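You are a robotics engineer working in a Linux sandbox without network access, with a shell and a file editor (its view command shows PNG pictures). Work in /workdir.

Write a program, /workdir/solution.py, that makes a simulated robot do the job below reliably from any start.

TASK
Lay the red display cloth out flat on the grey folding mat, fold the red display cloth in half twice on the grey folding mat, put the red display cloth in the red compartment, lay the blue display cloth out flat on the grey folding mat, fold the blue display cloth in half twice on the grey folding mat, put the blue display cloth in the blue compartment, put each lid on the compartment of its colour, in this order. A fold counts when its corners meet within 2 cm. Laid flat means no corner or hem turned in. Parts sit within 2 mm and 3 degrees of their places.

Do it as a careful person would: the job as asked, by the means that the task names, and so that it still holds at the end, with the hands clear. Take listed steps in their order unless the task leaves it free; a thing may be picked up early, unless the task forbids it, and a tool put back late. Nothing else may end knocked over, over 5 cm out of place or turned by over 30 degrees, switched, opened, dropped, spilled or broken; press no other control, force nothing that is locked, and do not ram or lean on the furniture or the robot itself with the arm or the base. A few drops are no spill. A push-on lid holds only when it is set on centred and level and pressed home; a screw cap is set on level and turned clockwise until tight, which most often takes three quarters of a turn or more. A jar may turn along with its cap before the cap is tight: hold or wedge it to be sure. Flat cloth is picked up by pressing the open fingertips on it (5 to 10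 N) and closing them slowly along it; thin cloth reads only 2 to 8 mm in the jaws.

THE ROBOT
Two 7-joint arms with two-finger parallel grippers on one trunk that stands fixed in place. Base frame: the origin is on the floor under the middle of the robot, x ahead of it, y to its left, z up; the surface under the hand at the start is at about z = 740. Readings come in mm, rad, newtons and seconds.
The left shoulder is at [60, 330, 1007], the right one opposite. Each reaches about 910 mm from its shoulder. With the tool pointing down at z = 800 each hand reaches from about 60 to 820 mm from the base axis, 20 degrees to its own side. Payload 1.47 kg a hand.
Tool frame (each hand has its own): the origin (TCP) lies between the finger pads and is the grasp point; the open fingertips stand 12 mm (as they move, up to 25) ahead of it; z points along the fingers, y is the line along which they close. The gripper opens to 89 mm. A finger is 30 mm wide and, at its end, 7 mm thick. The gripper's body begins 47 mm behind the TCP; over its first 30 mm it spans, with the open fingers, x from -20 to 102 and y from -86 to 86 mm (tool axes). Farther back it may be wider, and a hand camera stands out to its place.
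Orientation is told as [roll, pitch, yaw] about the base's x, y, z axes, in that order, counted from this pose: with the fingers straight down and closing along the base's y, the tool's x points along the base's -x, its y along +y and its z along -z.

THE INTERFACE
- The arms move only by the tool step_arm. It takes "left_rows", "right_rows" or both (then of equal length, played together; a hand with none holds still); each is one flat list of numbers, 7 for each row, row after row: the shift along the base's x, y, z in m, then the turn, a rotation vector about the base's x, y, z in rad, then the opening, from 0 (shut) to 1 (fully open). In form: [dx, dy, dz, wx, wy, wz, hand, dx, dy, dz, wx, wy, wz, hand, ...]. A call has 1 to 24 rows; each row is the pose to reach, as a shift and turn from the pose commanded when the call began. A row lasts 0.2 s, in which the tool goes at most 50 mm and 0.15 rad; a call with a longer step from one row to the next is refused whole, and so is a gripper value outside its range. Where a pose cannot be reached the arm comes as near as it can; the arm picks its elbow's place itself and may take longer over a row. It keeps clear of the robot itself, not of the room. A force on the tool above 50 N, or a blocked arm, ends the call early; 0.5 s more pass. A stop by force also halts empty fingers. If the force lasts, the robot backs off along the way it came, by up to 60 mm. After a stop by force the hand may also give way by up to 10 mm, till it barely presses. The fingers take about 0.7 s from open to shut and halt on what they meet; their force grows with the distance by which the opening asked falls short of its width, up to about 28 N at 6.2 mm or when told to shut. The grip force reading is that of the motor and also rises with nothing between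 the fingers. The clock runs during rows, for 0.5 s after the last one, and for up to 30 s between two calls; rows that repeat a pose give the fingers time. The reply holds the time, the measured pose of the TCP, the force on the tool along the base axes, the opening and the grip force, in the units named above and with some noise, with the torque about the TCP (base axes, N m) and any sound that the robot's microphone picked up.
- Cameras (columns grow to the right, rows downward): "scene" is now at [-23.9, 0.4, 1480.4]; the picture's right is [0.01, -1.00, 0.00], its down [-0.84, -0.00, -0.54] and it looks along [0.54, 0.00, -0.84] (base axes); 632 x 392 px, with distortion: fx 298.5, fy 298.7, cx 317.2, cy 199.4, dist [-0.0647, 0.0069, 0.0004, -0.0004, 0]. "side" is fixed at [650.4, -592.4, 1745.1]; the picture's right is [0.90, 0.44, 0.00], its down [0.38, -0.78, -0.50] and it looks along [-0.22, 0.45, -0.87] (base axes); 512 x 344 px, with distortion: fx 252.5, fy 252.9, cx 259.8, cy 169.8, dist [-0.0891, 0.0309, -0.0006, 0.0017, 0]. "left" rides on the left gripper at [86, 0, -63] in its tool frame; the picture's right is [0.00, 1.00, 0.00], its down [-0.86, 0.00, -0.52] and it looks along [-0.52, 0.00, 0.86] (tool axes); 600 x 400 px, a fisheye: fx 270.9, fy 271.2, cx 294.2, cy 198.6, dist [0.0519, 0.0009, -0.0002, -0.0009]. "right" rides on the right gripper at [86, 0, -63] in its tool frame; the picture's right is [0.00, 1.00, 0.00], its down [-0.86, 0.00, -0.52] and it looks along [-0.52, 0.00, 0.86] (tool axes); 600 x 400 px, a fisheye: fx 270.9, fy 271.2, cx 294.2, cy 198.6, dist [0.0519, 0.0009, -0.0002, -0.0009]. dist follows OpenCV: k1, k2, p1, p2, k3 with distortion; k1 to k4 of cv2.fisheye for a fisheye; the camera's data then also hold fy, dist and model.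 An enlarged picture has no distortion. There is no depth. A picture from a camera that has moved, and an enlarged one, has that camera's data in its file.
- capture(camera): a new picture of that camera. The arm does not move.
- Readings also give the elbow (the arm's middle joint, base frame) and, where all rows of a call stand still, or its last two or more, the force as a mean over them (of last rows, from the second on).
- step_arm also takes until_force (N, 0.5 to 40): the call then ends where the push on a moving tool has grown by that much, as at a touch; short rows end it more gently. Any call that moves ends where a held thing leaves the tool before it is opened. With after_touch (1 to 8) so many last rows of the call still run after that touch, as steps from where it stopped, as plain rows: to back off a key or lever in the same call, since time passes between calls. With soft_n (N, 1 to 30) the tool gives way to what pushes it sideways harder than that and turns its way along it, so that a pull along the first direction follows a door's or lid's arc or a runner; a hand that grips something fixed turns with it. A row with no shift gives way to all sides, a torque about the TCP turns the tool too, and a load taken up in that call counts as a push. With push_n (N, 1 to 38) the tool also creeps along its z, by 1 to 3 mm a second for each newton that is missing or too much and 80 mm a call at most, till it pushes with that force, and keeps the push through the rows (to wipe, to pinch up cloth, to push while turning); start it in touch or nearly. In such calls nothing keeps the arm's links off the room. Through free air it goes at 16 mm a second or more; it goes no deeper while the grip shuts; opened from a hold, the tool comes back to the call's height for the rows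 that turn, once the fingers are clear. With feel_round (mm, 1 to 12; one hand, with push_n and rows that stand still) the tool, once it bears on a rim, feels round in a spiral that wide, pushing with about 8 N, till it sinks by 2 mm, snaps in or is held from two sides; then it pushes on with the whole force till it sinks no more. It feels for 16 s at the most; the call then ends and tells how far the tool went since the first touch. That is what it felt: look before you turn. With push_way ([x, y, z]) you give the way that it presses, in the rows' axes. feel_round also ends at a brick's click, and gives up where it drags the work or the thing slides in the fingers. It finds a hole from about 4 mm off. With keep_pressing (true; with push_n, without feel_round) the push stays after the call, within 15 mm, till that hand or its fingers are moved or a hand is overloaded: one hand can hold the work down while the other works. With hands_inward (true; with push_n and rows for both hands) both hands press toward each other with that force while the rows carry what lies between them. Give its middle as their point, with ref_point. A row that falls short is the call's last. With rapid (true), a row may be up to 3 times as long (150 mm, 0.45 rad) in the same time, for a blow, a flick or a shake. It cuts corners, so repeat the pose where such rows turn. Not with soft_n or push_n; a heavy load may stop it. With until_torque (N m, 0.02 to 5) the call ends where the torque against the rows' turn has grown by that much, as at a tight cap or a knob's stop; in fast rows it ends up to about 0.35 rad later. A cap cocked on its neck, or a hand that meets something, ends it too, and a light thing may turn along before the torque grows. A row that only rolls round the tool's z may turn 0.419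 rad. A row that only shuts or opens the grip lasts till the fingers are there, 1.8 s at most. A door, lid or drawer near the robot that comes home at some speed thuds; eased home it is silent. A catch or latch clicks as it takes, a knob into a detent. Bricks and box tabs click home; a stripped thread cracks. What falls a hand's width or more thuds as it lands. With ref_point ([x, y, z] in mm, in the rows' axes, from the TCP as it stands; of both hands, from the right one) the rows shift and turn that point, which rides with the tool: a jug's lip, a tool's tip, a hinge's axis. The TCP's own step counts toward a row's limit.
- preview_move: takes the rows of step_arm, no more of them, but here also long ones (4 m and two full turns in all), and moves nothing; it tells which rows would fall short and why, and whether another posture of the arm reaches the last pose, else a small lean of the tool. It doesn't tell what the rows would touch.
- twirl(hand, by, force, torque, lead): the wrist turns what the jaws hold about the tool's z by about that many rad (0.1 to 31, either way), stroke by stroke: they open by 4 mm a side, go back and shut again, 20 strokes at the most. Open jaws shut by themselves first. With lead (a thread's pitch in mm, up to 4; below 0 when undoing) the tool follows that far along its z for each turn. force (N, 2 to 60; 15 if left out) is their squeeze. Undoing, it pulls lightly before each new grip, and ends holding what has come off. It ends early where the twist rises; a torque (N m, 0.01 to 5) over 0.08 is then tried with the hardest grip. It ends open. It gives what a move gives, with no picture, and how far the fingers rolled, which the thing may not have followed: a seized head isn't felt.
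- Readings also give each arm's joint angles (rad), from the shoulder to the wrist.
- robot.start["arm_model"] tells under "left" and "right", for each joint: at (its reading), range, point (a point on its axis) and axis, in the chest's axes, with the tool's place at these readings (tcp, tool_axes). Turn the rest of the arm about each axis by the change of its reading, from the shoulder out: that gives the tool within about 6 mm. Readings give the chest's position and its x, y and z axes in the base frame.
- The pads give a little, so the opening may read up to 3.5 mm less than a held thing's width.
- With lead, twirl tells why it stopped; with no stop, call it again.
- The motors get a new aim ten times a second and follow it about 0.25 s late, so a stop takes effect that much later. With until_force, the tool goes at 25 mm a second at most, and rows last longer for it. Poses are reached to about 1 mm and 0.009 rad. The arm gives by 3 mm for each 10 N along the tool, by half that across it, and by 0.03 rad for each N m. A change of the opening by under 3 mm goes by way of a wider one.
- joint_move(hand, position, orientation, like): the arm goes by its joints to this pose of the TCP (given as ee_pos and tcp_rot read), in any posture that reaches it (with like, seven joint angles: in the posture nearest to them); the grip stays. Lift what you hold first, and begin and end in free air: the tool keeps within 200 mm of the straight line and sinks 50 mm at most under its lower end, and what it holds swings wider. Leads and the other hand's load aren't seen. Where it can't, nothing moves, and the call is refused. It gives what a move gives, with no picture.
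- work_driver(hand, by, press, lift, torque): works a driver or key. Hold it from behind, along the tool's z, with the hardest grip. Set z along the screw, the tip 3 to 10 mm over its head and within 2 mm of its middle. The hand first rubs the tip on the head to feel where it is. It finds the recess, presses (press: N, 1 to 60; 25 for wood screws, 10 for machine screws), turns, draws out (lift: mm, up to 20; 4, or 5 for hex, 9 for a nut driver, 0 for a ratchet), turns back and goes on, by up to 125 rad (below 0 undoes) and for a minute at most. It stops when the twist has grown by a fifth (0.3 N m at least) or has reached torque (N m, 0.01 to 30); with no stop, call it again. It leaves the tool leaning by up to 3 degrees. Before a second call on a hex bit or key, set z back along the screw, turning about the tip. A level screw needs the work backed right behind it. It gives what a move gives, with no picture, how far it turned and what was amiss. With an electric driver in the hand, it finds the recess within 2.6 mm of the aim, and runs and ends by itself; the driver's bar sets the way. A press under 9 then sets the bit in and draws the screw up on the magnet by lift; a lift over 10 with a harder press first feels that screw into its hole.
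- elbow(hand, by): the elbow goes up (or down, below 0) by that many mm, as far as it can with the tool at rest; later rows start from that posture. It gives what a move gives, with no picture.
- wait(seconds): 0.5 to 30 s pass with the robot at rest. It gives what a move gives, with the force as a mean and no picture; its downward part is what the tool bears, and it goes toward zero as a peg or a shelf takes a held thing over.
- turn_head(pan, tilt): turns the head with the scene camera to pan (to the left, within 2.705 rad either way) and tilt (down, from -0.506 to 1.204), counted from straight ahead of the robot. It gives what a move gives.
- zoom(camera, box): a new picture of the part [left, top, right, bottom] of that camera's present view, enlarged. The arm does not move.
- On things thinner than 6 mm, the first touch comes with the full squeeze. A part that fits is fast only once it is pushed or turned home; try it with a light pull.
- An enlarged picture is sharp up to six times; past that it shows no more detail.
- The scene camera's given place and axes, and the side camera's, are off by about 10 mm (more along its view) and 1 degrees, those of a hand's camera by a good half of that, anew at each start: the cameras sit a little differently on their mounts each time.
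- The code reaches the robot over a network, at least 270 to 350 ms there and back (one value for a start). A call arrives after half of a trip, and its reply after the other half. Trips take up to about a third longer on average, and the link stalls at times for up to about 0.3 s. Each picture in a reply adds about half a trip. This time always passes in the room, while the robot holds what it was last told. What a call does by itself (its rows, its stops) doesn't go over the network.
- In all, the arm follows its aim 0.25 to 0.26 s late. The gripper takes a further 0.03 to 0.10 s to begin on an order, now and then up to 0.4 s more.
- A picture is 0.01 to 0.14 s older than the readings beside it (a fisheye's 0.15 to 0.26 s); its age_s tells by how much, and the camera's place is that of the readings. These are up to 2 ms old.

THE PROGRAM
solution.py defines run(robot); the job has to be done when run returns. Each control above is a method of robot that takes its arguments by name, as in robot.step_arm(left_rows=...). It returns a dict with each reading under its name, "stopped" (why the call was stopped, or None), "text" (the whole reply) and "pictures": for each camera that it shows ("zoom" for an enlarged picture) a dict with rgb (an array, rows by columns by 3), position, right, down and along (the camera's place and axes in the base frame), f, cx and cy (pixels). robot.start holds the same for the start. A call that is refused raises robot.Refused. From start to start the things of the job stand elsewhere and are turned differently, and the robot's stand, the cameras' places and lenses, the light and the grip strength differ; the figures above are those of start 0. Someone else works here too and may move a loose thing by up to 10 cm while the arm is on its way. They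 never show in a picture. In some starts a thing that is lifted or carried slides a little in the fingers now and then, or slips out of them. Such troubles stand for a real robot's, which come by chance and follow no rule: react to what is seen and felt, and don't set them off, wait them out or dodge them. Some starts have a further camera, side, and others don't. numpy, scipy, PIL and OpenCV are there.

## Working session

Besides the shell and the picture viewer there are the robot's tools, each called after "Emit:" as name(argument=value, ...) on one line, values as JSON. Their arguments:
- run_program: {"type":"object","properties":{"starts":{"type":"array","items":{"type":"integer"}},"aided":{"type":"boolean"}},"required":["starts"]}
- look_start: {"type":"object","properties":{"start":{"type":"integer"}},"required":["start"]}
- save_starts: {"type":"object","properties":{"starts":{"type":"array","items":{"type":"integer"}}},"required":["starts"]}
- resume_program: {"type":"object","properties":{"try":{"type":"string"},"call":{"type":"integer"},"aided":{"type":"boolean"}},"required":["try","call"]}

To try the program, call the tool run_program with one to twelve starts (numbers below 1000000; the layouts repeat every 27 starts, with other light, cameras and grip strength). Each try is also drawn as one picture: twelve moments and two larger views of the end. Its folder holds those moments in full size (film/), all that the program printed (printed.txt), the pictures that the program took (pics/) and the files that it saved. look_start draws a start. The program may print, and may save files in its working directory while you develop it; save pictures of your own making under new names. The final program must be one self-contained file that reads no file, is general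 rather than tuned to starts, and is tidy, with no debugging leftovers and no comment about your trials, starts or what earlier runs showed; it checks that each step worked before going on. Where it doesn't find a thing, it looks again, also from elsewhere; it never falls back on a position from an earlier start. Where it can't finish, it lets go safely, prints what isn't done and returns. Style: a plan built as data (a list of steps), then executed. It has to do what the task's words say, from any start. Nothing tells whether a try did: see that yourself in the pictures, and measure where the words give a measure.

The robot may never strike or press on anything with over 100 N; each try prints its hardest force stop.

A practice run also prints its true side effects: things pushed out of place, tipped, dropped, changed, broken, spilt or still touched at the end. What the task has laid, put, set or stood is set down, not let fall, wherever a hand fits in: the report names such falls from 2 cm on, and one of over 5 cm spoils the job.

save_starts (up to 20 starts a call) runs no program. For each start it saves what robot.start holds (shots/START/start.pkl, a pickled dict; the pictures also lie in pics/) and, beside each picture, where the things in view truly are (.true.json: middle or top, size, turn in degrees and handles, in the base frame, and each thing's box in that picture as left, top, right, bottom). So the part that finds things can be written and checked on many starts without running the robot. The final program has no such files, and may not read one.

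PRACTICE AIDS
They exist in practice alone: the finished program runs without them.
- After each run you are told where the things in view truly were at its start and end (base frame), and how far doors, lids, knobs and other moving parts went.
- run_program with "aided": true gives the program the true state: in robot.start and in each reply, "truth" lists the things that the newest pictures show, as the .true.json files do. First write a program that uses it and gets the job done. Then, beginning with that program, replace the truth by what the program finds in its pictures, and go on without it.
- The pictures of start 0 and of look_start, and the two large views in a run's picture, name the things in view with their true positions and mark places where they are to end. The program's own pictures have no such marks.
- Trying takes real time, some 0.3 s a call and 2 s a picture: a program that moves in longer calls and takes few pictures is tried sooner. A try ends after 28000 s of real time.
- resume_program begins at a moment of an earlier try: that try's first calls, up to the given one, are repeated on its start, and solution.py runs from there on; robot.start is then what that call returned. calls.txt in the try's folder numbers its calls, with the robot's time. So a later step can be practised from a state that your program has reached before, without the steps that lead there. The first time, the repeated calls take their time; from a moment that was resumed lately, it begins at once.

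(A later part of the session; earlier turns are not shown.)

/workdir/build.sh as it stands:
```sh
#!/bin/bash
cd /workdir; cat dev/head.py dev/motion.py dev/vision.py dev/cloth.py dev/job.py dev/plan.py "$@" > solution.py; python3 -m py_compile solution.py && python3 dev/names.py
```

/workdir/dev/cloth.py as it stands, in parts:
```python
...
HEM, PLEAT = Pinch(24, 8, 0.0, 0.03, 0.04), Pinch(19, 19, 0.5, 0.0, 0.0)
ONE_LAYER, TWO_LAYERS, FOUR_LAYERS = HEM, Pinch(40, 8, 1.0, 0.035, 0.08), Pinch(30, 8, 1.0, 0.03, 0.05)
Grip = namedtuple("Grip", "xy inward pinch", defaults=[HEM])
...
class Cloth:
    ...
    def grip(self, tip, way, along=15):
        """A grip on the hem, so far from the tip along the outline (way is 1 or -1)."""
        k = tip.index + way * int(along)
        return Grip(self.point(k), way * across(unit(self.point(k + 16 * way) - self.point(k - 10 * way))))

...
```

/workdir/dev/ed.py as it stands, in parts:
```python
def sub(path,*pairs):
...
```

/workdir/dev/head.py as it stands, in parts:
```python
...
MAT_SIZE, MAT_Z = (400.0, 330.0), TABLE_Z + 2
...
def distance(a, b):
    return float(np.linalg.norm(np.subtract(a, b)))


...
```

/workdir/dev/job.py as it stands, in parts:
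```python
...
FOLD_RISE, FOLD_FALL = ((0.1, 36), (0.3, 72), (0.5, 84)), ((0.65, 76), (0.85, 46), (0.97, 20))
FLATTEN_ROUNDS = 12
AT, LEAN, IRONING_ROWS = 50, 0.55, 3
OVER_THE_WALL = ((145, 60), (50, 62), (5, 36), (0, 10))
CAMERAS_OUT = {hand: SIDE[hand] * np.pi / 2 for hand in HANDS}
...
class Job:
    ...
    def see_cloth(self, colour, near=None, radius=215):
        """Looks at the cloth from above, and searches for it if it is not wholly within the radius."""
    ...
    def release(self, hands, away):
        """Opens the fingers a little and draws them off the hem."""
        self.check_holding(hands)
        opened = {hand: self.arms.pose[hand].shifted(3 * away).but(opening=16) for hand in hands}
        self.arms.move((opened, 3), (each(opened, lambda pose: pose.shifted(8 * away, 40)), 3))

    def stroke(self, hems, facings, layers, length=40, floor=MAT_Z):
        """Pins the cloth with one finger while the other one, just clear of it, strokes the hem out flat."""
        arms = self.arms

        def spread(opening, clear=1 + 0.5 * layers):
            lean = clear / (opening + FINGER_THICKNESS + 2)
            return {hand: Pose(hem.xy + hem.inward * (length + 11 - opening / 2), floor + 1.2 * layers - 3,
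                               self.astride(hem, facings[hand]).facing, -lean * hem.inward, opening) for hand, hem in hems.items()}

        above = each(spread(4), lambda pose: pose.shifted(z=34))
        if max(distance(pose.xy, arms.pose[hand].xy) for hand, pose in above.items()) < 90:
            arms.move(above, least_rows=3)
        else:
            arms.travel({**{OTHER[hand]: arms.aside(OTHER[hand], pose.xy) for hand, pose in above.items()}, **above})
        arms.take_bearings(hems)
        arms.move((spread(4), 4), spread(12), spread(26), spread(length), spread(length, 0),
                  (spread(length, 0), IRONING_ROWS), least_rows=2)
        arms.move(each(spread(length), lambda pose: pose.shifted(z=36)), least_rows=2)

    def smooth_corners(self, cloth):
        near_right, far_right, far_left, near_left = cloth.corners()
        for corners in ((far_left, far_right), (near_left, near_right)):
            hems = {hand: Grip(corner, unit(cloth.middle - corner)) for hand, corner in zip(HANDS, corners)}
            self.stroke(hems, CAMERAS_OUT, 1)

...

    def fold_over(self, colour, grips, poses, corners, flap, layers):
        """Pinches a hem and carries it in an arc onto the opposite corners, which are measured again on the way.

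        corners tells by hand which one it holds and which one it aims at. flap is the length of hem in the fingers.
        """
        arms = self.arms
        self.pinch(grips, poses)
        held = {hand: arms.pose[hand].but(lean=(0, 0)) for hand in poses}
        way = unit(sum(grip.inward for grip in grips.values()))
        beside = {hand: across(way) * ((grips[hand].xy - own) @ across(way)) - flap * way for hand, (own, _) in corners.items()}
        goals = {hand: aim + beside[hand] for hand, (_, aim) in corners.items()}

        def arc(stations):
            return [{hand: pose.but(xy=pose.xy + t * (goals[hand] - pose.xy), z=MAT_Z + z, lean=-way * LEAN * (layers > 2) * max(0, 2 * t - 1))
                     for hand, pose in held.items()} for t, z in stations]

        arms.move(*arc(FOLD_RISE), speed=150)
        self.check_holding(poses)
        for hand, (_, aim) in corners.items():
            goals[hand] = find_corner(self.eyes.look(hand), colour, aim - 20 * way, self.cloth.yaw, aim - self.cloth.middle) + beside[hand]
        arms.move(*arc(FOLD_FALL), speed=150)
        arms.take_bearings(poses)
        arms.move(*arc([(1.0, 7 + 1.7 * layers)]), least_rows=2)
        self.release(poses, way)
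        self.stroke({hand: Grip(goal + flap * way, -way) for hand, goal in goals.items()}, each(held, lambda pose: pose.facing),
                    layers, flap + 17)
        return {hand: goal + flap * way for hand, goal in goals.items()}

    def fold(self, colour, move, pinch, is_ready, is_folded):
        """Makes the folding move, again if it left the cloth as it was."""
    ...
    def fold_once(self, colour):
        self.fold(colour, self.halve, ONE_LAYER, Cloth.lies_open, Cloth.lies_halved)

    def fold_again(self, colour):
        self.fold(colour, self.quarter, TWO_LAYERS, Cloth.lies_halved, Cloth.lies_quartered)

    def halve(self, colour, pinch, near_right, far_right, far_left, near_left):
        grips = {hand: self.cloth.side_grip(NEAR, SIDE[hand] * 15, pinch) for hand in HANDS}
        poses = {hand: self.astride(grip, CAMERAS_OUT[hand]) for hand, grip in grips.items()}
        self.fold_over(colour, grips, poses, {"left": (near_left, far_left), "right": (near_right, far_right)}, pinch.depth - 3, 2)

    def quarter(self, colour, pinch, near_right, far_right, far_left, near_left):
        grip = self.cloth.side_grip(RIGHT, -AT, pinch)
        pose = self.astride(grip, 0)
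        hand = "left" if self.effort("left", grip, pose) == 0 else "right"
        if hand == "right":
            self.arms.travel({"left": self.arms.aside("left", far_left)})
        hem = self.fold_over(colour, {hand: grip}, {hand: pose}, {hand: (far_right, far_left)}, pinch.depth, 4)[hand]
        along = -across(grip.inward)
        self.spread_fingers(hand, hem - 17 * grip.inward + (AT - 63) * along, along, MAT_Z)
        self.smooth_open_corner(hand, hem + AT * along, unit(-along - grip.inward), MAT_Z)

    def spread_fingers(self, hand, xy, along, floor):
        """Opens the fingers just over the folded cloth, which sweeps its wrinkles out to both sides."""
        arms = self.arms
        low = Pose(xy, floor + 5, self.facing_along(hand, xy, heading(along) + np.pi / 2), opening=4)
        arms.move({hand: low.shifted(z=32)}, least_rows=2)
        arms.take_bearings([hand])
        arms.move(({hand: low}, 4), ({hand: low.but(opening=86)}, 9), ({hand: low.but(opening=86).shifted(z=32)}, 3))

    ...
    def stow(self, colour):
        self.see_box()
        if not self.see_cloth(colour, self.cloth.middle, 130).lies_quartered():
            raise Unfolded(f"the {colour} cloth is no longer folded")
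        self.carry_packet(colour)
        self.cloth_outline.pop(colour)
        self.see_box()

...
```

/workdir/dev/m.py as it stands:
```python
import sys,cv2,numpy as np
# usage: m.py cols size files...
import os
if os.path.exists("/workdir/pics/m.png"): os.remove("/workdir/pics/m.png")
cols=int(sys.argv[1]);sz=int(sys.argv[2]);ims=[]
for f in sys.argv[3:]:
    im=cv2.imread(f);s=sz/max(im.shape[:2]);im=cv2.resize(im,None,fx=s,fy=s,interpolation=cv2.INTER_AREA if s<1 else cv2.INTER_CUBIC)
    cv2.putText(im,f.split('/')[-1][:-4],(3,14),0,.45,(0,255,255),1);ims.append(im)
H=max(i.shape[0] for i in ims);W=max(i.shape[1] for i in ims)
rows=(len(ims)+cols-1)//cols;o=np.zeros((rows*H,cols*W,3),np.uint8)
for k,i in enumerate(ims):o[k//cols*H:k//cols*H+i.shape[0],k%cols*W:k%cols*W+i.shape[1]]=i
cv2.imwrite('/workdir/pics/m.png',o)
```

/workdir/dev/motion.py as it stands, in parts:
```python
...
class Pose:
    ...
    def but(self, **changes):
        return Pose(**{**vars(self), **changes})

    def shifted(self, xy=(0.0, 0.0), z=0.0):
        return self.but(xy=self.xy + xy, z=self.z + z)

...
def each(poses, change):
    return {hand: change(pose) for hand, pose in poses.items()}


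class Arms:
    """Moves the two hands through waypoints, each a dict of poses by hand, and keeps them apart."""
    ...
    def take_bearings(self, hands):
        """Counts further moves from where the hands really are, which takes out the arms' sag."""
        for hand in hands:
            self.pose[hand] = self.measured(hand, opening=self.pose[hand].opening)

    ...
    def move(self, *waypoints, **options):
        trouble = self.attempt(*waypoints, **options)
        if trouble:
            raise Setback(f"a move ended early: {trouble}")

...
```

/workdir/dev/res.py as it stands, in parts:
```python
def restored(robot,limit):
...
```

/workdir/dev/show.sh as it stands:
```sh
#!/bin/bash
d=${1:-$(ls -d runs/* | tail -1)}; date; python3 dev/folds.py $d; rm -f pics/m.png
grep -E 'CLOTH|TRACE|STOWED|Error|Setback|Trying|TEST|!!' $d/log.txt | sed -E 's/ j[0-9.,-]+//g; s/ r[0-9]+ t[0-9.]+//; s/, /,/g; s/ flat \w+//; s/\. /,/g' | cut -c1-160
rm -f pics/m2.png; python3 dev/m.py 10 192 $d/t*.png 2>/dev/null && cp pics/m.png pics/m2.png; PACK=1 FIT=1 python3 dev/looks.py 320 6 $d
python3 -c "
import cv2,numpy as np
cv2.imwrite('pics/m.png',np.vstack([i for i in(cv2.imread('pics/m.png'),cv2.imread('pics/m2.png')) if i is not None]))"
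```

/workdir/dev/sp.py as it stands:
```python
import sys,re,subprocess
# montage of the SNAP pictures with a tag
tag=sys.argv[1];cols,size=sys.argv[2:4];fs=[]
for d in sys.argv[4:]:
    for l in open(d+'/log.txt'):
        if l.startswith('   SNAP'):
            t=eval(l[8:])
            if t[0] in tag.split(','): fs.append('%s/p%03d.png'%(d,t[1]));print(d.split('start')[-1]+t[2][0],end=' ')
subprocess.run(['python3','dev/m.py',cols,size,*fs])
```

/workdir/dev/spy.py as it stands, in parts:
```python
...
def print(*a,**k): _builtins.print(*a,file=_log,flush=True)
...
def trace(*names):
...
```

```bash
cd /workdir; python3 dev/sp.py fold4 7 270 runs/035_start{1,12,13,14,16,18,2,22,3,6} ; echo; python3 - <<'E'
import numpy as np,glob
for d in sorted(glob.glob('/workdir/runs/035*')):
    for l in open(d+'/log.txt'):
        if l.startswith('   CLOTH'): last=np.array(eval(l[l.index('[['):])) if '[[' in l else last
        if l.startswith('Done: lay'): order=[np.argmax(last[:,:2]@v) for v in((1,1),(-1,1),(-1,-1),(1,-1))];z0=last[order][:,2]-742
        if l.startswith('   SNAP') and 'fold2' in l:
            tag,n,col,c,top,w=eval(l[8:]);c=np.array(c)[order]-[0,0,742]
            print(d[-2:],col[0],n,z0,'L',c[0,2],(c[1]-c[0]*[1,1,0]).astype(int),'R',c[3,2],(c[2]-c[3]*[1,1,0]).astype(int))
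E
```

```text
1r 1b 12r 12b 13r 13b 14r 14b 16r 16b 18r 18b 18b 2r 2b 22r 22b 3r 3b 6r 6b 
t1 r 117 [ 2  9 13  9] L 4.0 [-5  1  3] R 8.0 [16 16  2]
t1 b 238 [14  2 10  5] L 9.0 [-5  6  8] R 2.0 [-9 14  6]
12 r 105 [5 5 9 1] L 3.0 [1 2 8] R 1.0 [-1  7  7]
12 b 216 [ 2  5 13 12] L 2.0 [ 1 -2  3] R 1.0 [5 5 6]
13 r 162 [1 1 1 6] L 1.0 [-10  -1   9] R 7.0 [-6  5  7]
13 b 269 [ 1  1 12 10] L 1.0 [-5 -1 17] R 8.0 [0 6 6]
14 r 97 [3 1 3 4] L 1.0 [ 2 -5 13] R 1.0 [-7  2 10]
14 b 201 [4 1 1 1] L 4.0 [-4 -8 16] R 1.0 [ 7  3 14]
16 r 80 [11 12  1  1] L 7.0 [ 6 -5  6] R 1.0 [0 3 9]
16 b 195 [ 1 11  1  1] L 1.0 [ 8 -3  1] R 1.0 [-10   3  15]
17 r 140 [12  1  1  1] L 8.0 [  0 -12  14] R 1.0 [-7  1 18]
18 r 111 [ 1 12  2  1] L 1.0 [-6 -3  6] R 1.0 [-10   2   9]
18 b 215 [ 1 11 12  1] L 1.0 [-5 -1  3] R 1.0 [-13   0   4]
18 b 300 [ 1  1 11  6] L 1.0 [2 0 7] R 1.0 [-5  4  5]
18 b 386 [ 4  1 11  7] L 5.0 [-9 -3 19] R 3.0 [3 3 4]
t2 r 103 [ 1 12  7  1] L 1.0 [-7  2  3] R 1.0 [12  9  1]
t2 b 324 [ 7  1  1 14] L 3.0 [ 2 -1 14] R 7.0 [ 1  2 18]
22 r 109 [11  3  1  7] L 8.0 [ -4 -10   9] R 7.0 [-7  4  5]
22 b 276 [ 1 11 14  1] L 1.0 [-3 -3  6] R 1.0 [-6  6  3]
t3 r 86 [ 7 11  1  2] L 3.0 [ 2 -3  3] R 2.0 [ 7  4 14]
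t3 b 214 [3 8 1 9] L 2.0 [5 1 2] R 2.0 [ 7  5 14]
t6 r 121 [ 1 10 11  6] L 1.0 [1 0 3] R 6.0 [-1  3  6]
t6 b 234 [ 1  1 13  6] L 1.0 [ 1 -3  8] R 5.0 [2 3 4]
t8 r 78 [ 1 11 10  1] L 1.0 [ 3 -4  2] R 1.0 [-3  7  5]
t8 b 200 [6 1 1 4] L 7.0 [-4 -3 15] R 1.0 [ 2  4 14]
```

View /workdir/pics/m.png

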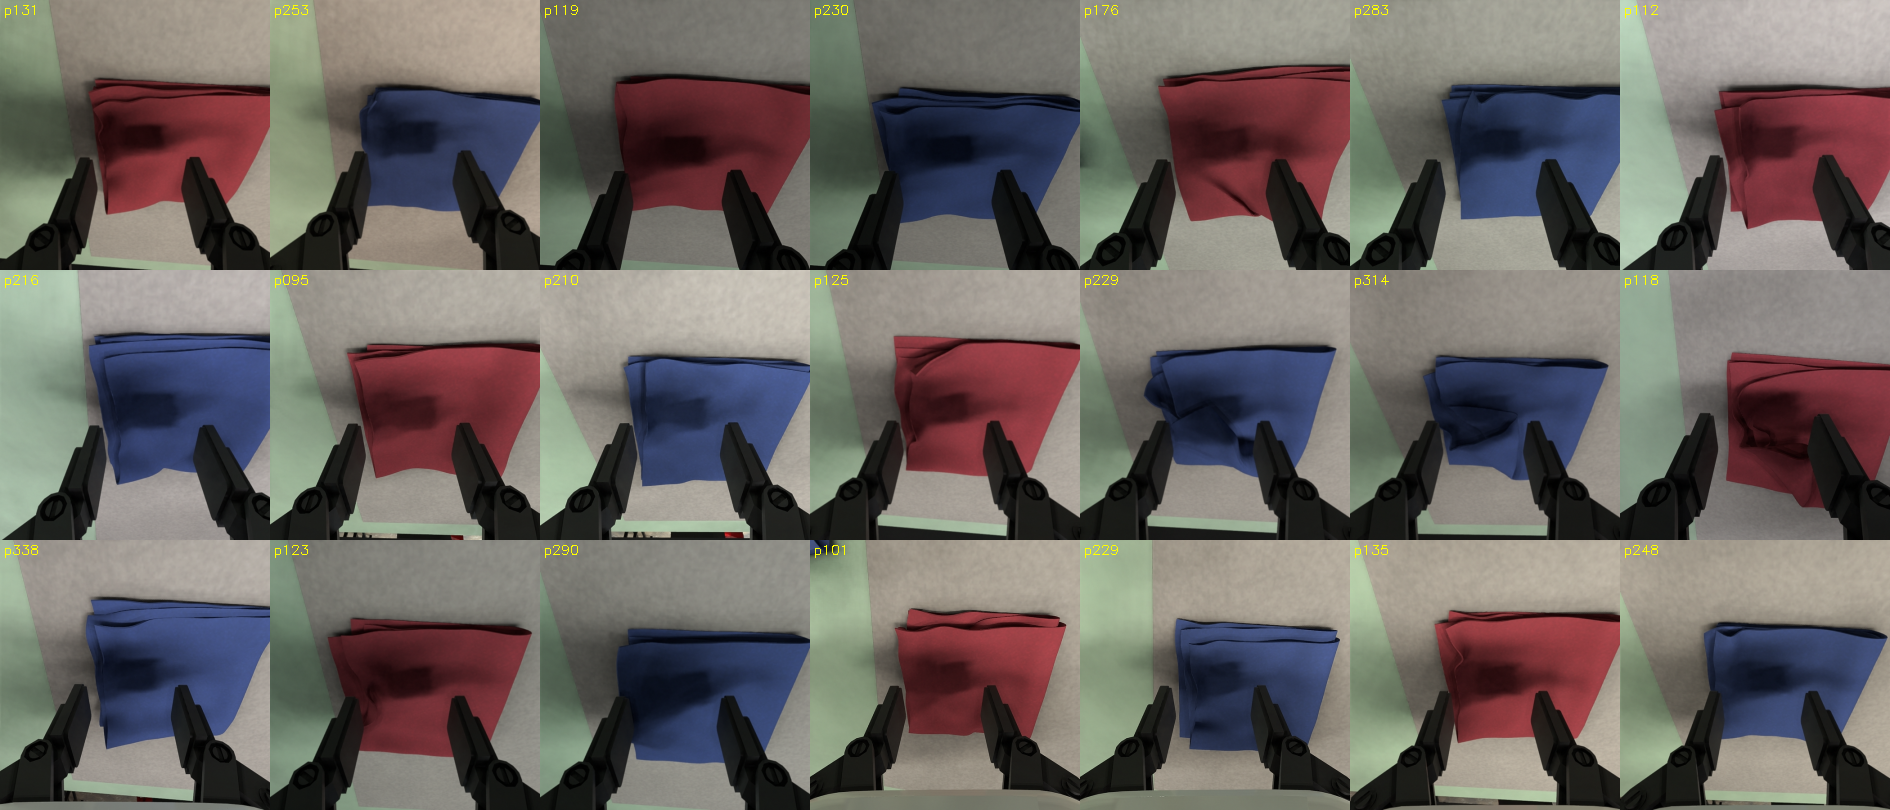

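```bash
cd /workdir; python3 dev/sp.py fold2 7 270 runs/035_start{1,12,13,14,16,18} ; cp pics/m.png pics/a.png; python3 dev/m.py 7 270 runs/035_start1/p{119,240}.png runs/035_start12/p{107,218}.png runs/035_start13/p{164,271}.png runs/035_start14/p{099,203}.png runs/035_start16/p{082,197}.png runs/035_start18/p{113,217,302}.png; python3 -c "
import cv2,numpy as np
cv2.imwrite('pics/m.png',np.vstack([cv2.imread('pics/a.png'),cv2.imread('pics/m.png')]))"; nproc
```

```text
1r 1b 12r 12b 13r 13b 14r 14b 16r 16b 18r 18b 18b 18b 2
```

View /workdir/pics/m.png

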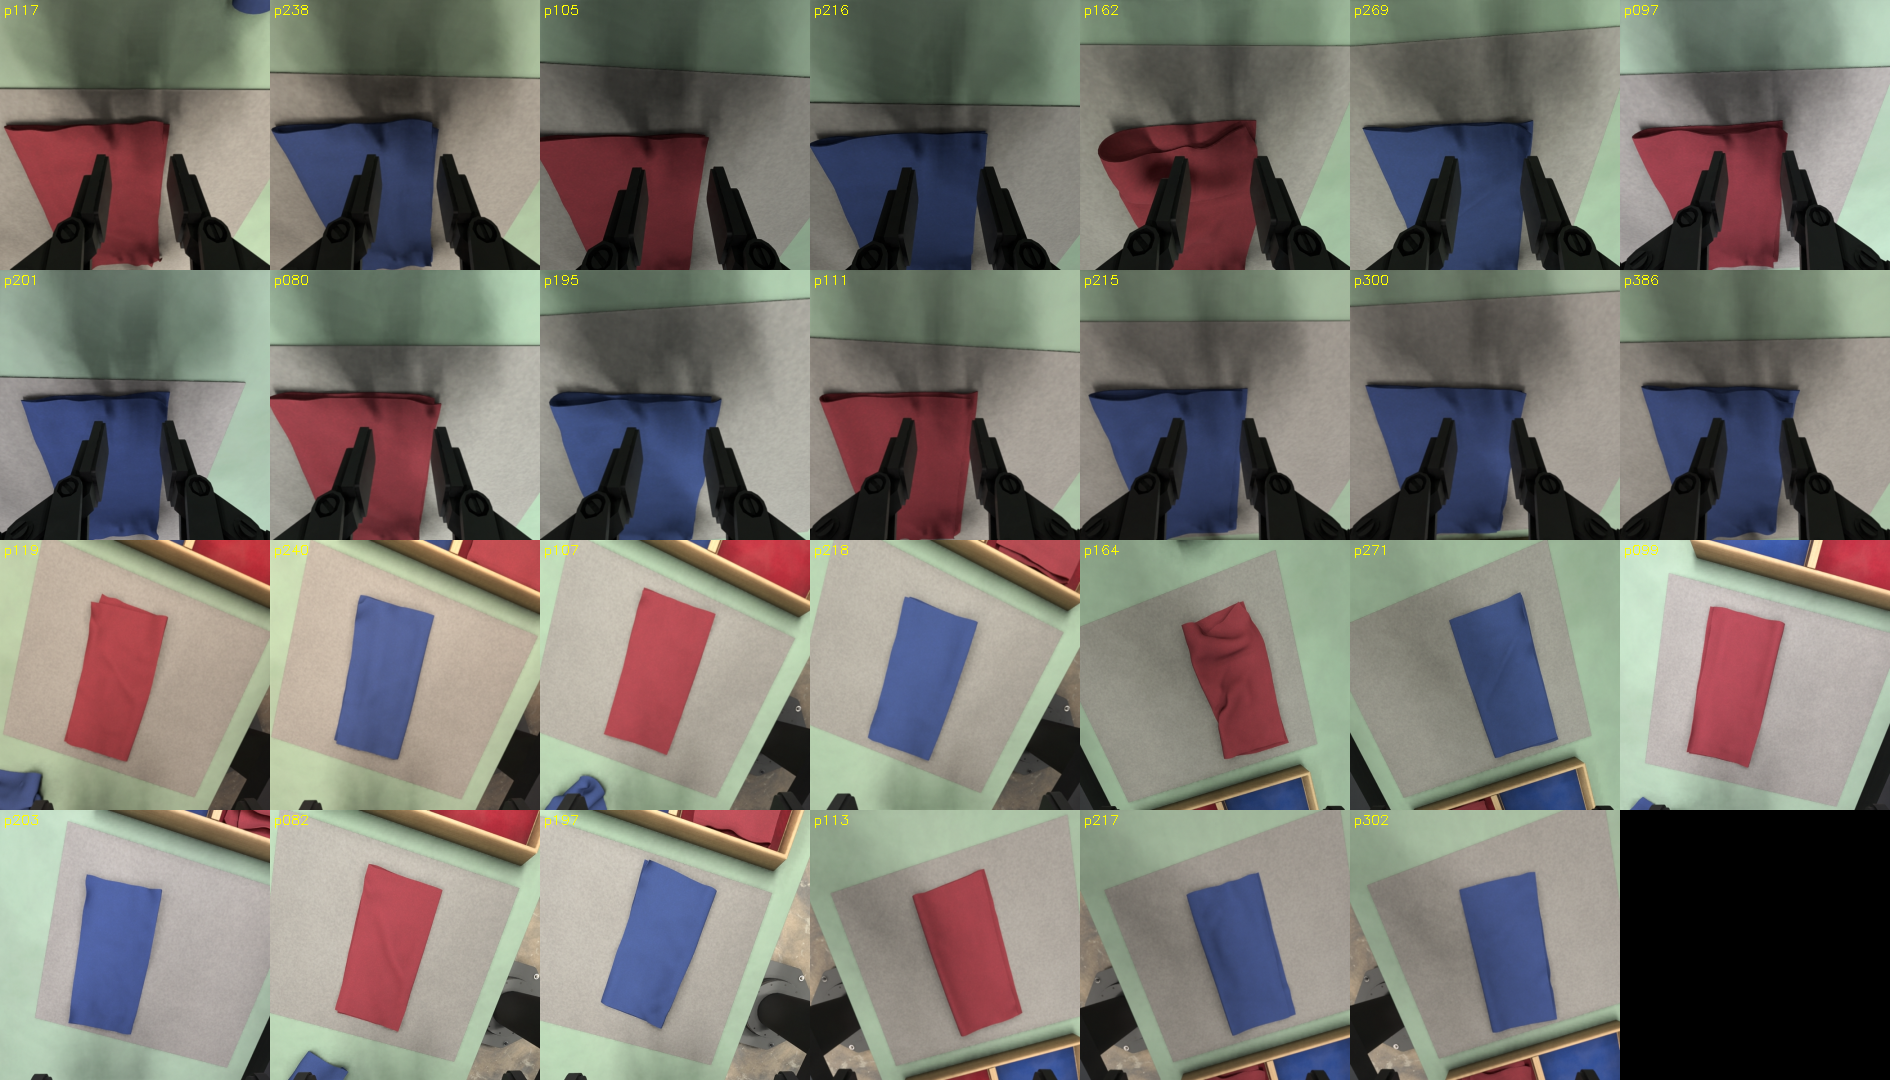

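```bash
cd /workdir; dev/show.sh runs/034_start4 | cut -c1-130; python3 dev/m.py 7 272 $(ls runs/034_start4/t*.png | head -28)
```

```text
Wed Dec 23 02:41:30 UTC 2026
4 3:F0.98 11:F0.98 25:H3,6 38:Q19/15 46:Q17/12 53:Q17/14 S24/22 top766
   CLOTH red spread 1.03 sides [253,259,257,256.] cut [10, 3, 9, 1.] TRUE 0.98 754.0 [[340,195,750],[588,199,754],[606,-40,743],[3
   CLOTH red spread 1.03 sides [254,258,256,258.] cut [4,3,3,1.] TRUE 0.98 756.0 [[342,199,748],[596,208,752],[611,-40,743],[363,-
   CLOTH red spread 0.52 sides [127,258,129,263.] cut [3,3,2,3.] TRUE 0.5 753.0 [[574,207,749],[577,207,748],[591,-45,743],[586,-4
   TRACE1 quar l538,-34,19 w47.8 | 574,207,7 577,207,6 591,-45,1 586,-44,5
   TRACE2 quar l543,-14,0 w4.6 | 575,204,7 577,204,6 570,-29,11 575,-15,19
   TRACE3 quar l539,-4,17 w4.6 | 575,204,7 577,204,6 558,-29,12 571,-2,36
   TRACE4 quar l536,78,83 w4.6 | 575,205,8 577,204,7 556,55,77 568,85,100
   TRACE5 quar l532,160,18 w4.6 | 574,208,7 577,204,6 551,141,36 564,172,37
   TRACE6 quar l529,165,12 w4.6 | 574,208,7 577,204,6 548,146,32 562,177,31
   TRACE7 quar l528,176,53 w16.6 | 574,208,6 577,205,6 561,202,18 565,203,19
   TRACE8 quar l531,139,35 w4.5 | 574,208,6 577,205,6 561,202,18 565,203,19
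   TRACE9 quar l530,167,5 w57.2 | 575,208,6 578,204,6 568,210,17 564,215,12
   TRACE10 quar l529,167,38 w57.4 | 574,209,5 578,206,4 569,211,16 565,213,16
   CLOTH red spread 0.27 sides [132,133,128,135.] cut [2,2,9,7.] TRUE 0.26 767.0 [[574,209,747],[578,206,746],[569,211,758],[565,2
   TRACE11 jog l558,238,30 w0.0 | 574,209,5 578,206,4 569,211,16 565,213,16
TEST jog
   TRACE12 jog l560,208,0 w0.0 | 574,202,6 577,201,6 571,194,18 566,194,19
   TRACE13 jog l559,239,40 w0.0 | 575,205,6 578,202,5 570,203,16 567,205,18
   TRACE14 jog l597,204,29 w0.0 | 575,205,6 578,202,5 570,203,16 567,205,18
TEST jog
   TRACE15 jog l569,201,0 w0.0 | 561,204,6 562,201,5 555,204,18 553,205,19
   TRACE16 jog l599,203,40 w0.0 | 563,205,5 566,201,5 558,204,16 555,205,18
   TRACE17 jog | 563,205,5 566,201,5 558,204,16 555,205,18
   CLOTH red spread 0.27 sides [132,133,127,134.] cut [2,2,9,7.] TRUE 0.26 768.0 [[563,205,747],[566,201,747],[558,204,758],[555,2
TEST stroke
   TRACE18 jog l536,172,35 w4.8 | 563,205,5 566,201,5 558,204,16 555,205,18
   TRACE19 jog l546,186,3 w40.1 | 563,205,1 566,203,0 561,208,1 556,215,0
   TRACE20 jog l546,187,38 w39.5 | 563,205,5 566,202,4 560,208,14 555,211,14
   CLOTH red spread 0.27 sides [132,134,128,133.] cut [2,2,7,7.] TRUE 0.26 767.0 [[563,205,747],[566,202,746],[560,208,756],[555,2
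   TRACE21 carr r505,81,20 w37.8 | 563,205,5 566,202,4 560,208,14 555,211,14
   TRACE22 carr r507,101,3 w4.1 | 559,209,5 563,207,4 557,213,14 551,216,13
   TRACE23 carr r502,105,17 w3.3 | 558,212,5 561,209,5 558,214,15 550,217,15
   TRACE24 carr r376,-49,43 w3.3 | 457,29,5 460,25,5 456,30,14 449,36,15
   TRACE25 carr r378,-234,14 w3.3 | 439,-127,10 441,-129,9 451,-140,16 431,-130,24
   TRACE26 carr r377,-239,53 w15.8 | 439,-127,11 441,-129,10 451,-141,16 431,-131,24
STOWED {'name': 'red display cloth','centre': [386.0,-195.0,751.0],'corners': [[314.0,-140.0,747.0],[327.0,-265.0,754.0],[448.0,-2
```

View /workdir/pics/m.png

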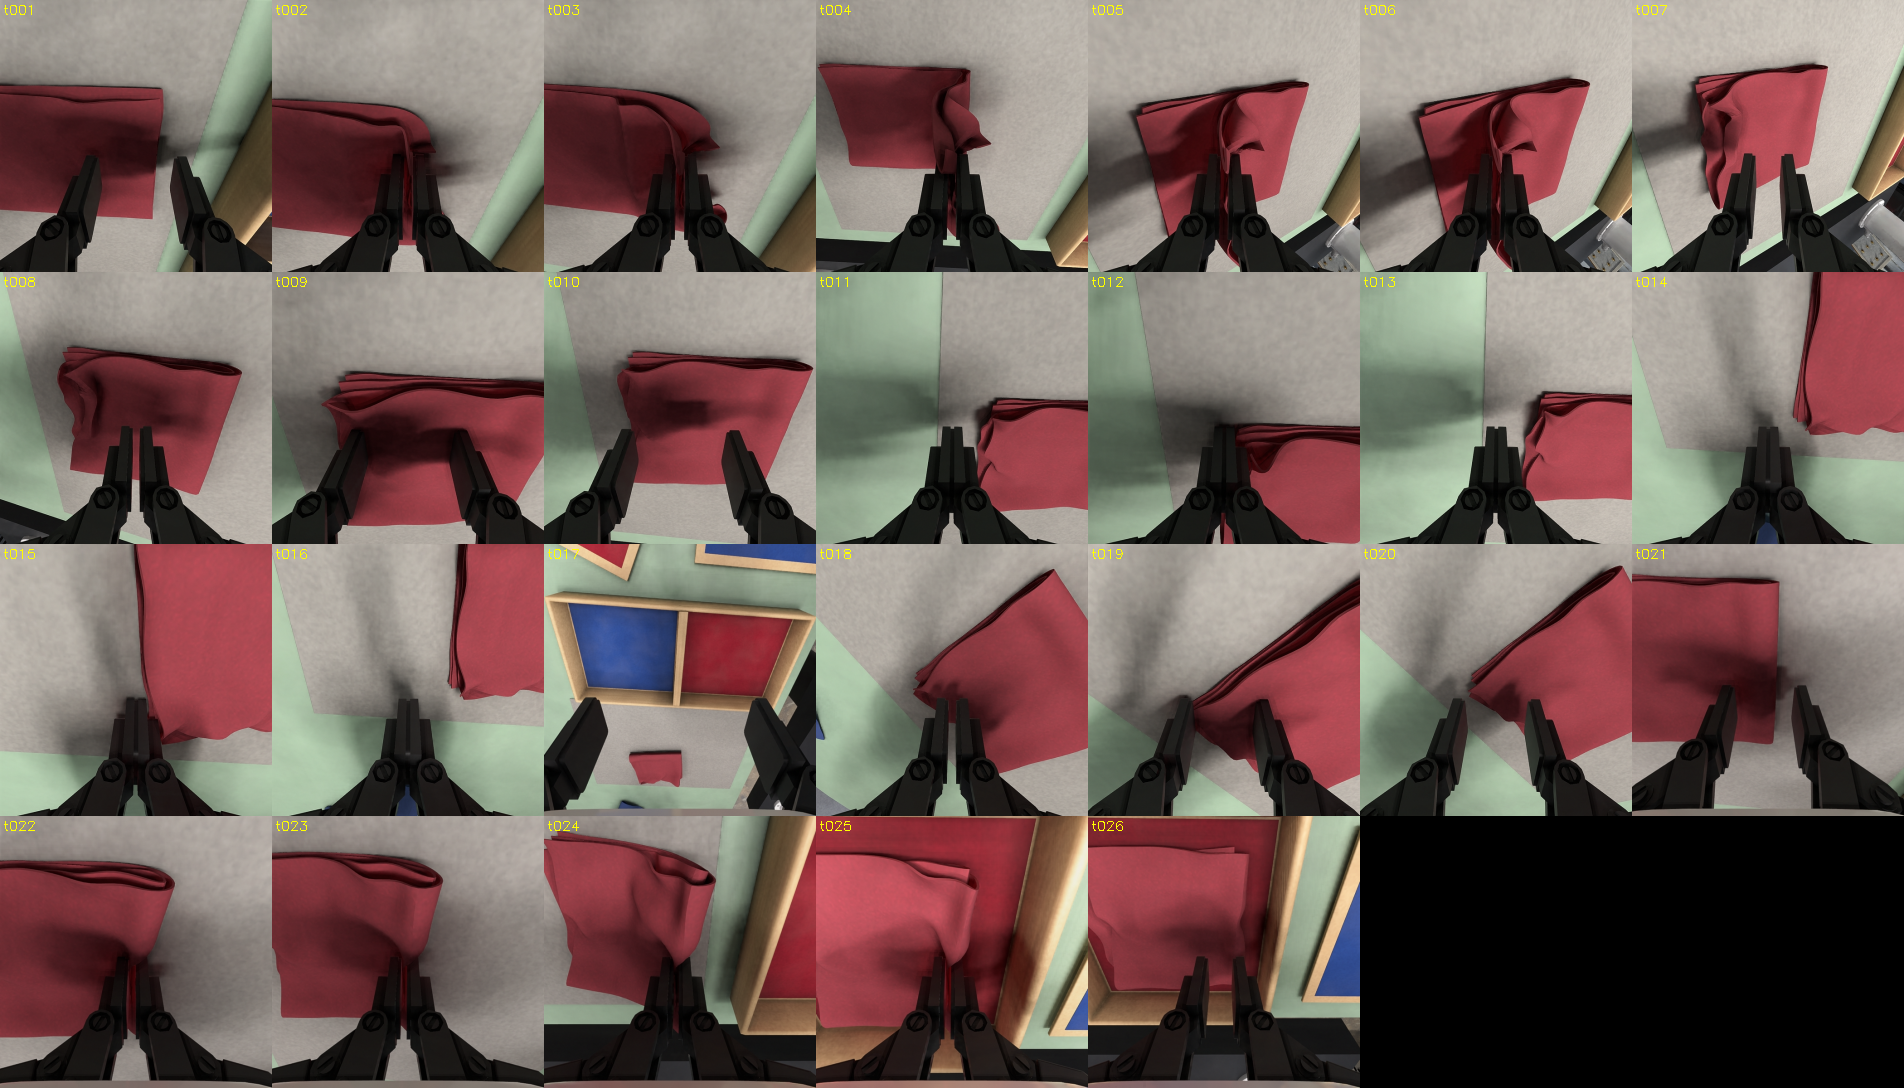

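```bash
cd /workdir; for r in 023 026 029; do echo == $r; python3 dev/folds.py runs/$r* | sed -E 's/ \.//g; s/ [0-9]+:F[0-9.]+//g' | cut -c1-170; done; grep -n -A22 'def carry_packet' dev/job_023.py | cut -c1-170; ls runs | tr '\n' ' ' | sed -E 's/_start/:/g' | cut -c1-2000 | tr ' ' '\n' | cut -d: -f1 | uniq -c | awk '{printf "%s×%s ",$2,$1}'
```

```text
== 023
10
11 283:H15,14 296:Q33/26 300:Q33/26 | w2.1 D42/38 S43/42 top784
15 204:H5,26 217:Q24/19 221:Q24/19 329:H16,5 345:Q22/16 349:Q22/16 | w1.7 D45/45 S35/34 top775 | w2.3 D33/31
17
20 103:H10,7 116:Q25/25 120:Q25/25 205:H13,15 218:Q36/30 222:Q36/30 | w3.3 D25/22 S23/22 top768 | w1.9 D42/36 S69/69 top771
21 115:H5,17 128:Q22/18 132:Q22/18 219:H13,5 233:Q16/8 237:Q16/8 | w2.1 D39/38 S46/45 top769 | w2.4 D21/18 S40/38 top771
22
23 107:H9,19 120:Q24/19 124:Q24/19 258:H3,10 271:Q24/23 275:Q24/23 | w2.6 D32/32 S60/60 top777 | w2.3 D47/47 S83/82 top783
26 102:H9,5 116:Q24/23 120:Q24/23 254:H7,16 267:Q27/21 271:Q27/21 | w3.0 D30/29 S56/55 top782 | w2.7 D100/100 S45/43 top786
27 159:H14,8 173:Q20/15 177:Q20/15 350:H17,17 | w2.5 D26/23 S39/38 top779
== 026
36 96:H13,9m8 109:Q25/23D10 119:Q32/24S52 128:Q44/32D8 139:Q47/39box 212:H6,13m10
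37 161:H17,11m8 174:Q26/26S52 183:Q29/28D8 192:Q31/26S34
38 104:H18,10m8 117:Q26/21D8
39
40 112:H19,11m10 125:Q18/17S52 134:Q29/16D8 143:Q38/26S34 154:Q34/21box
41 102:H5,7m10 115:Q32/27D8 124:Q32/27S34 133:Q34/24 138:Q34/24
42
43 146:H8,8m10 159:Q18/15D10 169:Q29/17S52 178:Q40/23D8 189:Q32/26box
44 117:H18,16m8 130:Q27/27D8 140:Q41/35S34 231:H11,19m10
45
46 110:H17,2m8 123:Q22/12D10 134:Q28/15S52
47 92:H2,2m8 105:Q21/21S52
== 029
4
003×1 004×3 005×12 006×1 007×6 008×12 009×12 010×4 011×1 012×1 013×1 014×1 015×1 016×1 017×1 018×8 019×1 020×1 021×1 022×12 023×10 024×1 025×1 026×12 027×1 028×1 029×1 030×1 031×1 032×1 033×1 034×1 035×12 ×1 
```

```bash
cd /workdir; python3 dev/sp.py smooth 6 320 runs/035_start{1,3,6}
```

```text
1r 1r 1b 1b 3r 3r 3b 3b 6r 6r 6b 6b 
```

View /workdir/pics/m.png

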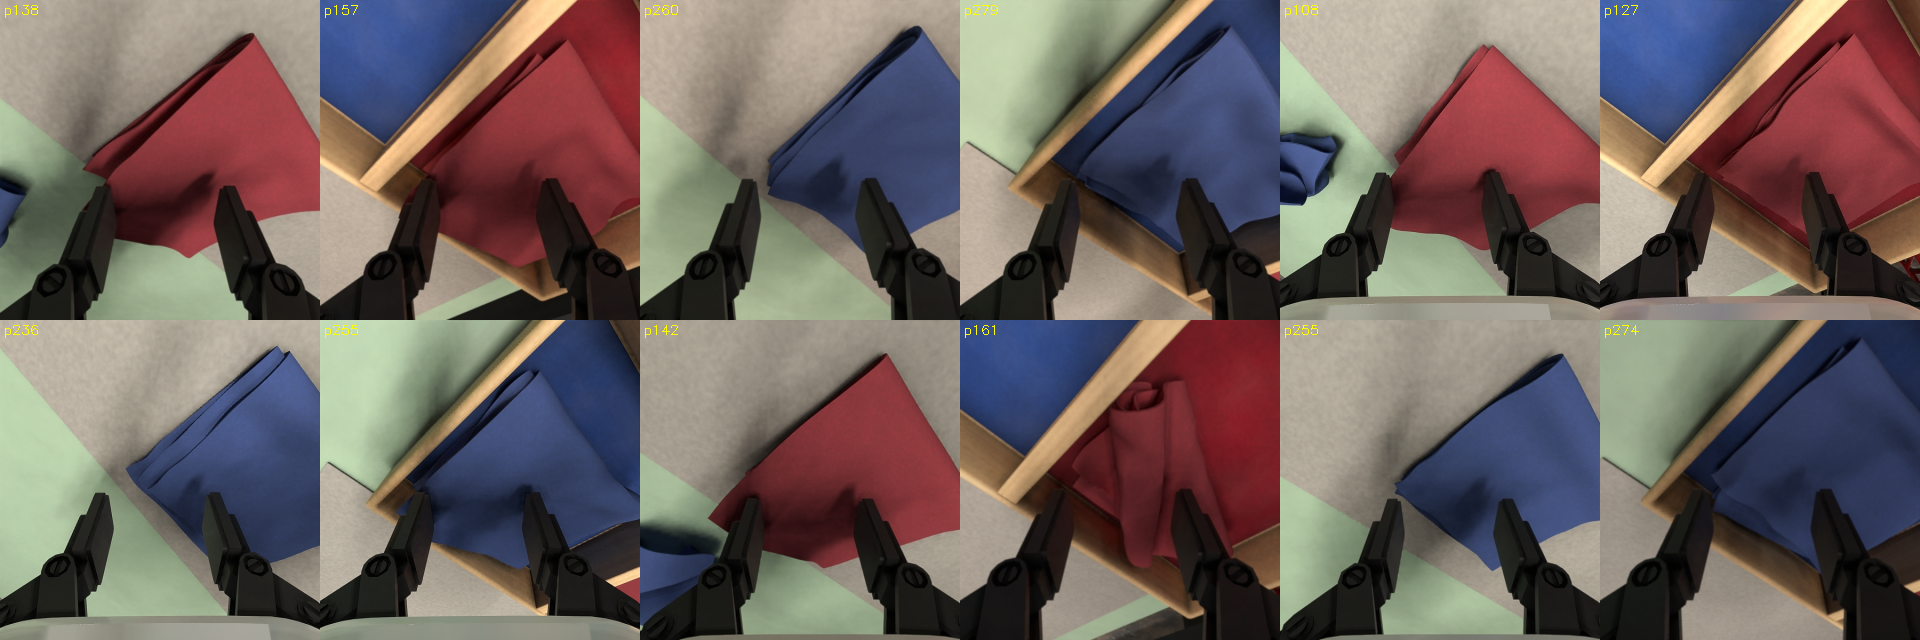

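```bash
cd /workdir/dev; cp job.py job_035.py; cat ed.py; python3 - <<'E'
from ed import sub
sub('job',
"AT, LEAN, IRONING_ROWS = 50, 0.55, 3\n",
"""AT, IRONING_ROWS = 62, 4
# A fold ends with the hand leaning ahead by lean and the fingertips at height over the mat.
Fold = namedtuple("Fold", "pinch layers lean height")
FIRST_FOLD, SECOND_FOLD = Fold(HEM, 2, 0.0, 10.4), Fold(TWO_LAYERS, 4, 0.85, 36)
""",
("        opened = {hand: self.arms.pose[hand].shifted(3 * away)","    def stroke("),
"""        opened = {hand: self.arms.pose[hand].shifted(3 * away).but(opening=16) for hand in hands}
        self.arms.move((opened, 3), (each(opened, lambda pose: pose.shifted(8 * away - 35 * pose.lean, 40 - 20 * np.linalg.norm(pose.lean))), 3))

""",
"        arms.move(each(spread(length), lambda pose: pose.shifted(z=36)), least_rows=2)\n",
"        arms.move(*(each(spread(length + wider), lambda pose: pose.shifted(z=z)) for wider, z in ((3, 8), (12, 18), (12, 36))), least_rows=2)\n",
"def fold_over(self, colour, grips, poses, corners, flap, layers):","def fold_over(self, colour, grips, poses, corners, flap, fold):",
"lean=-way * LEAN * (layers > 2) * max(0, 2 * t - 1))","lean=-way * fold.lean * np.clip(3 * t - 1.5, 0, 1))",
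("        arms.move(*arc(FOLD_FALL), speed=150)","        return {hand: goal + flap * way"),
"""        radius = np.mean([distance(goals[hand], pose.xy) for hand, pose in held.items()]) / 2
        arms.move(*arc([(t, z) for t, z in FOLD_FALL if z > fold.height + 5]), speed=150)
        arms.take_bearings(poses)
        arms.move(*arc([(0.5 + np.sqrt(1 - (fold.height / radius) ** 2) / 2, fold.height)]), least_rows=2)
        self.release(poses, way)
        self.stroke({hand: Grip(goal + flap * way, -way) for hand, goal in goals.items()}, each(held, lambda pose: pose.facing),
                    fold.layers, flap + 17)
""",
"pinch.depth - 3, 2)","pinch.depth - 3, FIRST_FOLD)",
"pinch.depth, 4)[hand]","pinch.depth, SECOND_FOLD)[hand]",
"        self.spread_fingers(hand, hem - 17 * grip.inward + (AT - 63) * along, along, MAT_Z)\n","",
)
E
cat > exp10.py <<'E'
trace('quarter','carry_packet')
_mv=Arms.move
def _split(self,*w,**k):
    if _sys._getframe(1).f_code.co_name=='carry_packet':
        for x in w: _mv(self,x,**k)
    else: _mv(self,*w,**k)
Arms.move=_split
OVER_THE_WALL=((145,60),(110,61),(80,62),(50,62),(28,49),(5,36),(0,10))
def run(robot):
    r,j=restored(robot,700)
    try:
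        j.smooth_corners(j.see_cloth('red',j.work.xy));j.see_cloth('red',j.work.xy);j.fold_once('red');j.fold_again('red');j.stow('red');print('STOWED',r.truth['red display cloth'])
    except BaseException: print(_tb.format_exc())
E
cd ..; ./build.sh dev/spy.py dev/res.py dev/exp10.py; python3 dev/mock.py
```

```text
def sub(path,*pairs):
    path='/workdir/dev/'+path+'.py';s=open(path).read()
    for a,b in zip(pairs[::2],pairs[1::2]):
        if isinstance(a,tuple):
            assert s.count(a[0])==1,(s.count(a[0]),a[0]);i=s.index(a[0]);j=s.index(a[1],i+1) if a[1] else len(s);s=s[:i]+b+s[j:]
        else:
            assert s.count(a)==1,(s.count(a),a);s=s.replace(a,b)
    open(path,'w').write(s)
[600. -36.](440, 86) ok 769
[ 605. -169.](490, -64) ok 833
[469. -36.](640, 86) ok 769
[719. -86.](640, 36) ok 777
[ 669. -169.](590, -64) ok 824
[ 600. -219.](440, -114) ok 828
[ 619. -119.](540, -14) ok 830
```

Emit:
resume_program(try="010_start4", call=141, aided=true)

```text
start 4: the program ran to its end; ended at 540 s after 94 calls; force stops 0; side effects: none; picture: runs/036_start4/film.png
truly, at the start (base frame, mm): red display cloth middle [428.0, 343.0, 761.0], its own corners [[455.0, 323.0, 741.0], [434.0, 263.0, 758.0], [375.0, 241.0, 744.0], [394.0, 419.0, 742.0]], 24% lying open; grey folding mat top [490.0, 86.0, 742.0], turned -90.0 degrees; red compartment top [387.0, -197.0, 746.0], turned -90.0 degrees; blue display cloth middle [621.0, 428.0, 761.0], its own corners [[603.0, 453.0, 742.0], [625.0, 504.0, 753.0], [720.0, 486.0, 741.0], [545.0, 415.0, 741.0]], 22% lying open; blue compartment top [563.0, -197.0, 746.0], turned -90.0 degrees; red box lid middle [598.0, -419.0, 756.0], turned 156.0 degrees; blue box lid middle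 [378.0, -419.0, 756.0], turned -90.0 degrees; cloth box middle [475.0, -197.0, 762.0], turned -90.0 degrees
truly, at the end (base frame, mm): red display cloth middle [381.0, -198.0, 751.0], its own corners [[433.0, -130.0, 753.0], [435.0, -131.0, 752.0], [444.0, -142.0, 761.0], [421.0, -130.0, 760.0]], 27% lying open; grey folding mat top [490.0, 86.0, 742.0], turned -90.0 degrees; red compartment top [387.0, -197.0, 746.0], turned -90.0 degrees; blue display cloth middle [621.0, 428.0, 761.0], its own corners [[603.0, 453.0, 742.0], [625.0, 504.0, 753.0], [720.0, 486.0, 741.0], [545.0, 415.0, 741.0]], 22% lying open; blue compartment top [563.0, -197.0, 746.0], turned -90.0 degrees; red box lid middle [598.0, -419.0, 756.0], turned 156.0 degrees; blue box lid middle [378.0, -419.0, 756.0], turned -90.0 degrees; cloth box middle [475.0, -197.0, 762.0], turned -90.0 degrees
```

```bash
cd /workdir; dev/show.sh | cut -c1-130; python3 dev/m.py 10 192 $(ls $(ls -d runs/* | tail -1)/t*.png | head -40)
```

```text
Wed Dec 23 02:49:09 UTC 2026
4 3:F0.98 11:F0.99 25:H4,13 41:Q17/17 45:Q17/17 S26/26 top769
   CLOTH red spread 1.03 sides [253,259,257,255.] cut [10, 3, 9, 1.] TRUE 0.98 754.0 [[340,195,750],[588,199,754],[606,-40,743],[3
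   CLOTH red spread 1.04 sides [256,258,258,259.] cut [3,2,2,1.] TRUE 0.99 756.0 [[340,200,748],[596,210,751],[611,-41,743],[361,-
   CLOTH red spread 0.52 sides [129,258,128,262.] cut [2,2,1,3.] TRUE 0.51 755.0 [[571,205,749],[575,206,749],[586,-48,743],[574,-
   TRACE1 quar l525,-36,20 w47.5 | 571,205,7 575,206,7 586,-48,1 574,-47,7
   TRACE2 quar l525,-16,0 w5.3 | 572,203,7 576,204,7 567,-47,1 558,-35,9
   TRACE3 quar l522,-6,17 w5.3 | 572,203,7 576,204,7 557,-40,11 556,-25,25
   TRACE4 quar l519,79,84 w5.0 | 572,203,7 576,204,7 553,48,79 549,61,98
   TRACE5 quar l517,137,44 w4.3 | 572,203,7 576,204,7 548,113,73 548,137,74
   TRACE6 quar l515,156,34 w4.3 | 572,204,7 576,204,6 542,132,63 545,155,65
   TRACE7 quar l512,197,59 w15.8 | 572,204,7 576,204,7 567,200,22 556,206,15
   TRACE8 quar l516,139,35 w4.1 | 572,204,7 576,204,7 567,200,22 556,206,15
   TRACE9 quar l517,164,4 w56.9 | 573,203,6 577,203,6 566,201,21 559,207,9
   TRACE10 quar l515,170,37 w69.2 | 572,207,6 576,207,6 563,219,14 559,212,9
   TRACE11 quar l532,158,36 w3.1 | 572,207,6 576,207,6 565,211,21 560,211,10
   TRACE12 quar l550,177,3 w55.6 | 571,203,1 576,203,0 570,210,1 560,209,1
   TRACE13 quar l554,183,37 w67.5 | 571,205,6 575,205,5 567,211,15 559,210,7
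   CLOTH red spread 0.27 sides [133,133,133,134.] cut [3,2,7,2.] TRUE 0.26 767.0 [[571,205,748],[575,205,747],[567,211,757],[559,2
   CLOTH red spread 0.27 sides [133,132,134,132.] cut [3,2,6,3.] TRUE 0.26 767.0 [[571,205,748],[575,205,747],[567,211,757],[559,2
   TRACE14 carr r510,87,21 w38.1 | 571,205,6 575,205,5 567,211,15 559,210,7
   TRACE15 carr r510,110,2 w3.2 | 569,208,6 574,208,6 565,215,16 557,213,7
   TRACE16 carr r508,113,16 w3.2 | 569,209,6 573,207,6 565,215,16 557,214,8
   TRACE17 carr r384,-50,43 w3.2 | 451,29,5 455,27,6 448,37,15 440,36,7
   TRACE18 carr r383,-90,62 w3.2 | 443,-19,5 448,-21,6 442,-9,12 433,-13,4
   TRACE19 carr r383,-124,63 w3.2 | 439,-46,5 443,-48,6 442,-40,13 429,-41,4
   TRACE20 carr r384,-155,64 w3.2 | 435,-67,3 440,-71,2 444,-67,13 423,-62,5
   TRACE21 carr r383,-185,64 w3.2 | 439,-88,28 443,-92,26 447,-89,56 428,-81,40
   TRACE22 carr r383,-207,51 w3.2 | 437,-117,11 439,-119,10 446,-127,19 425,-117,18
   TRACE23 carr r383,-230,39 w3.2 | 434,-130,11 436,-131,10 444,-139,20 422,-130,18
   TRACE24 carr r385,-235,14 w3.2 | 434,-128,10 436,-130,10 442,-135,19 422,-129,18
   TRACE25 carr r384,-240,53 w16.2 | 434,-129,11 436,-130,10 445,-141,19 422,-129,18
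   TRACE26 carr r405,-179,39 w5.1 | 434,-129,11 436,-130,10 445,-141,19 422,-129,18
   TRACE27 carr r424,-160,7 w56.5 | 433,-129,6 437,-129,5 447,-140,5 423,-129,18
   TRACE28 carr r428,-156,41 w68.5 | 433,-130,11 435,-131,10 444,-142,19 421,-130,18
STOWED {'name': 'red display cloth','centre': [381.0,-198.0,751.0],'corners': [[309.0,-144.0,747.0],[324.0,-271.0,749.0],[448.0,-2
```

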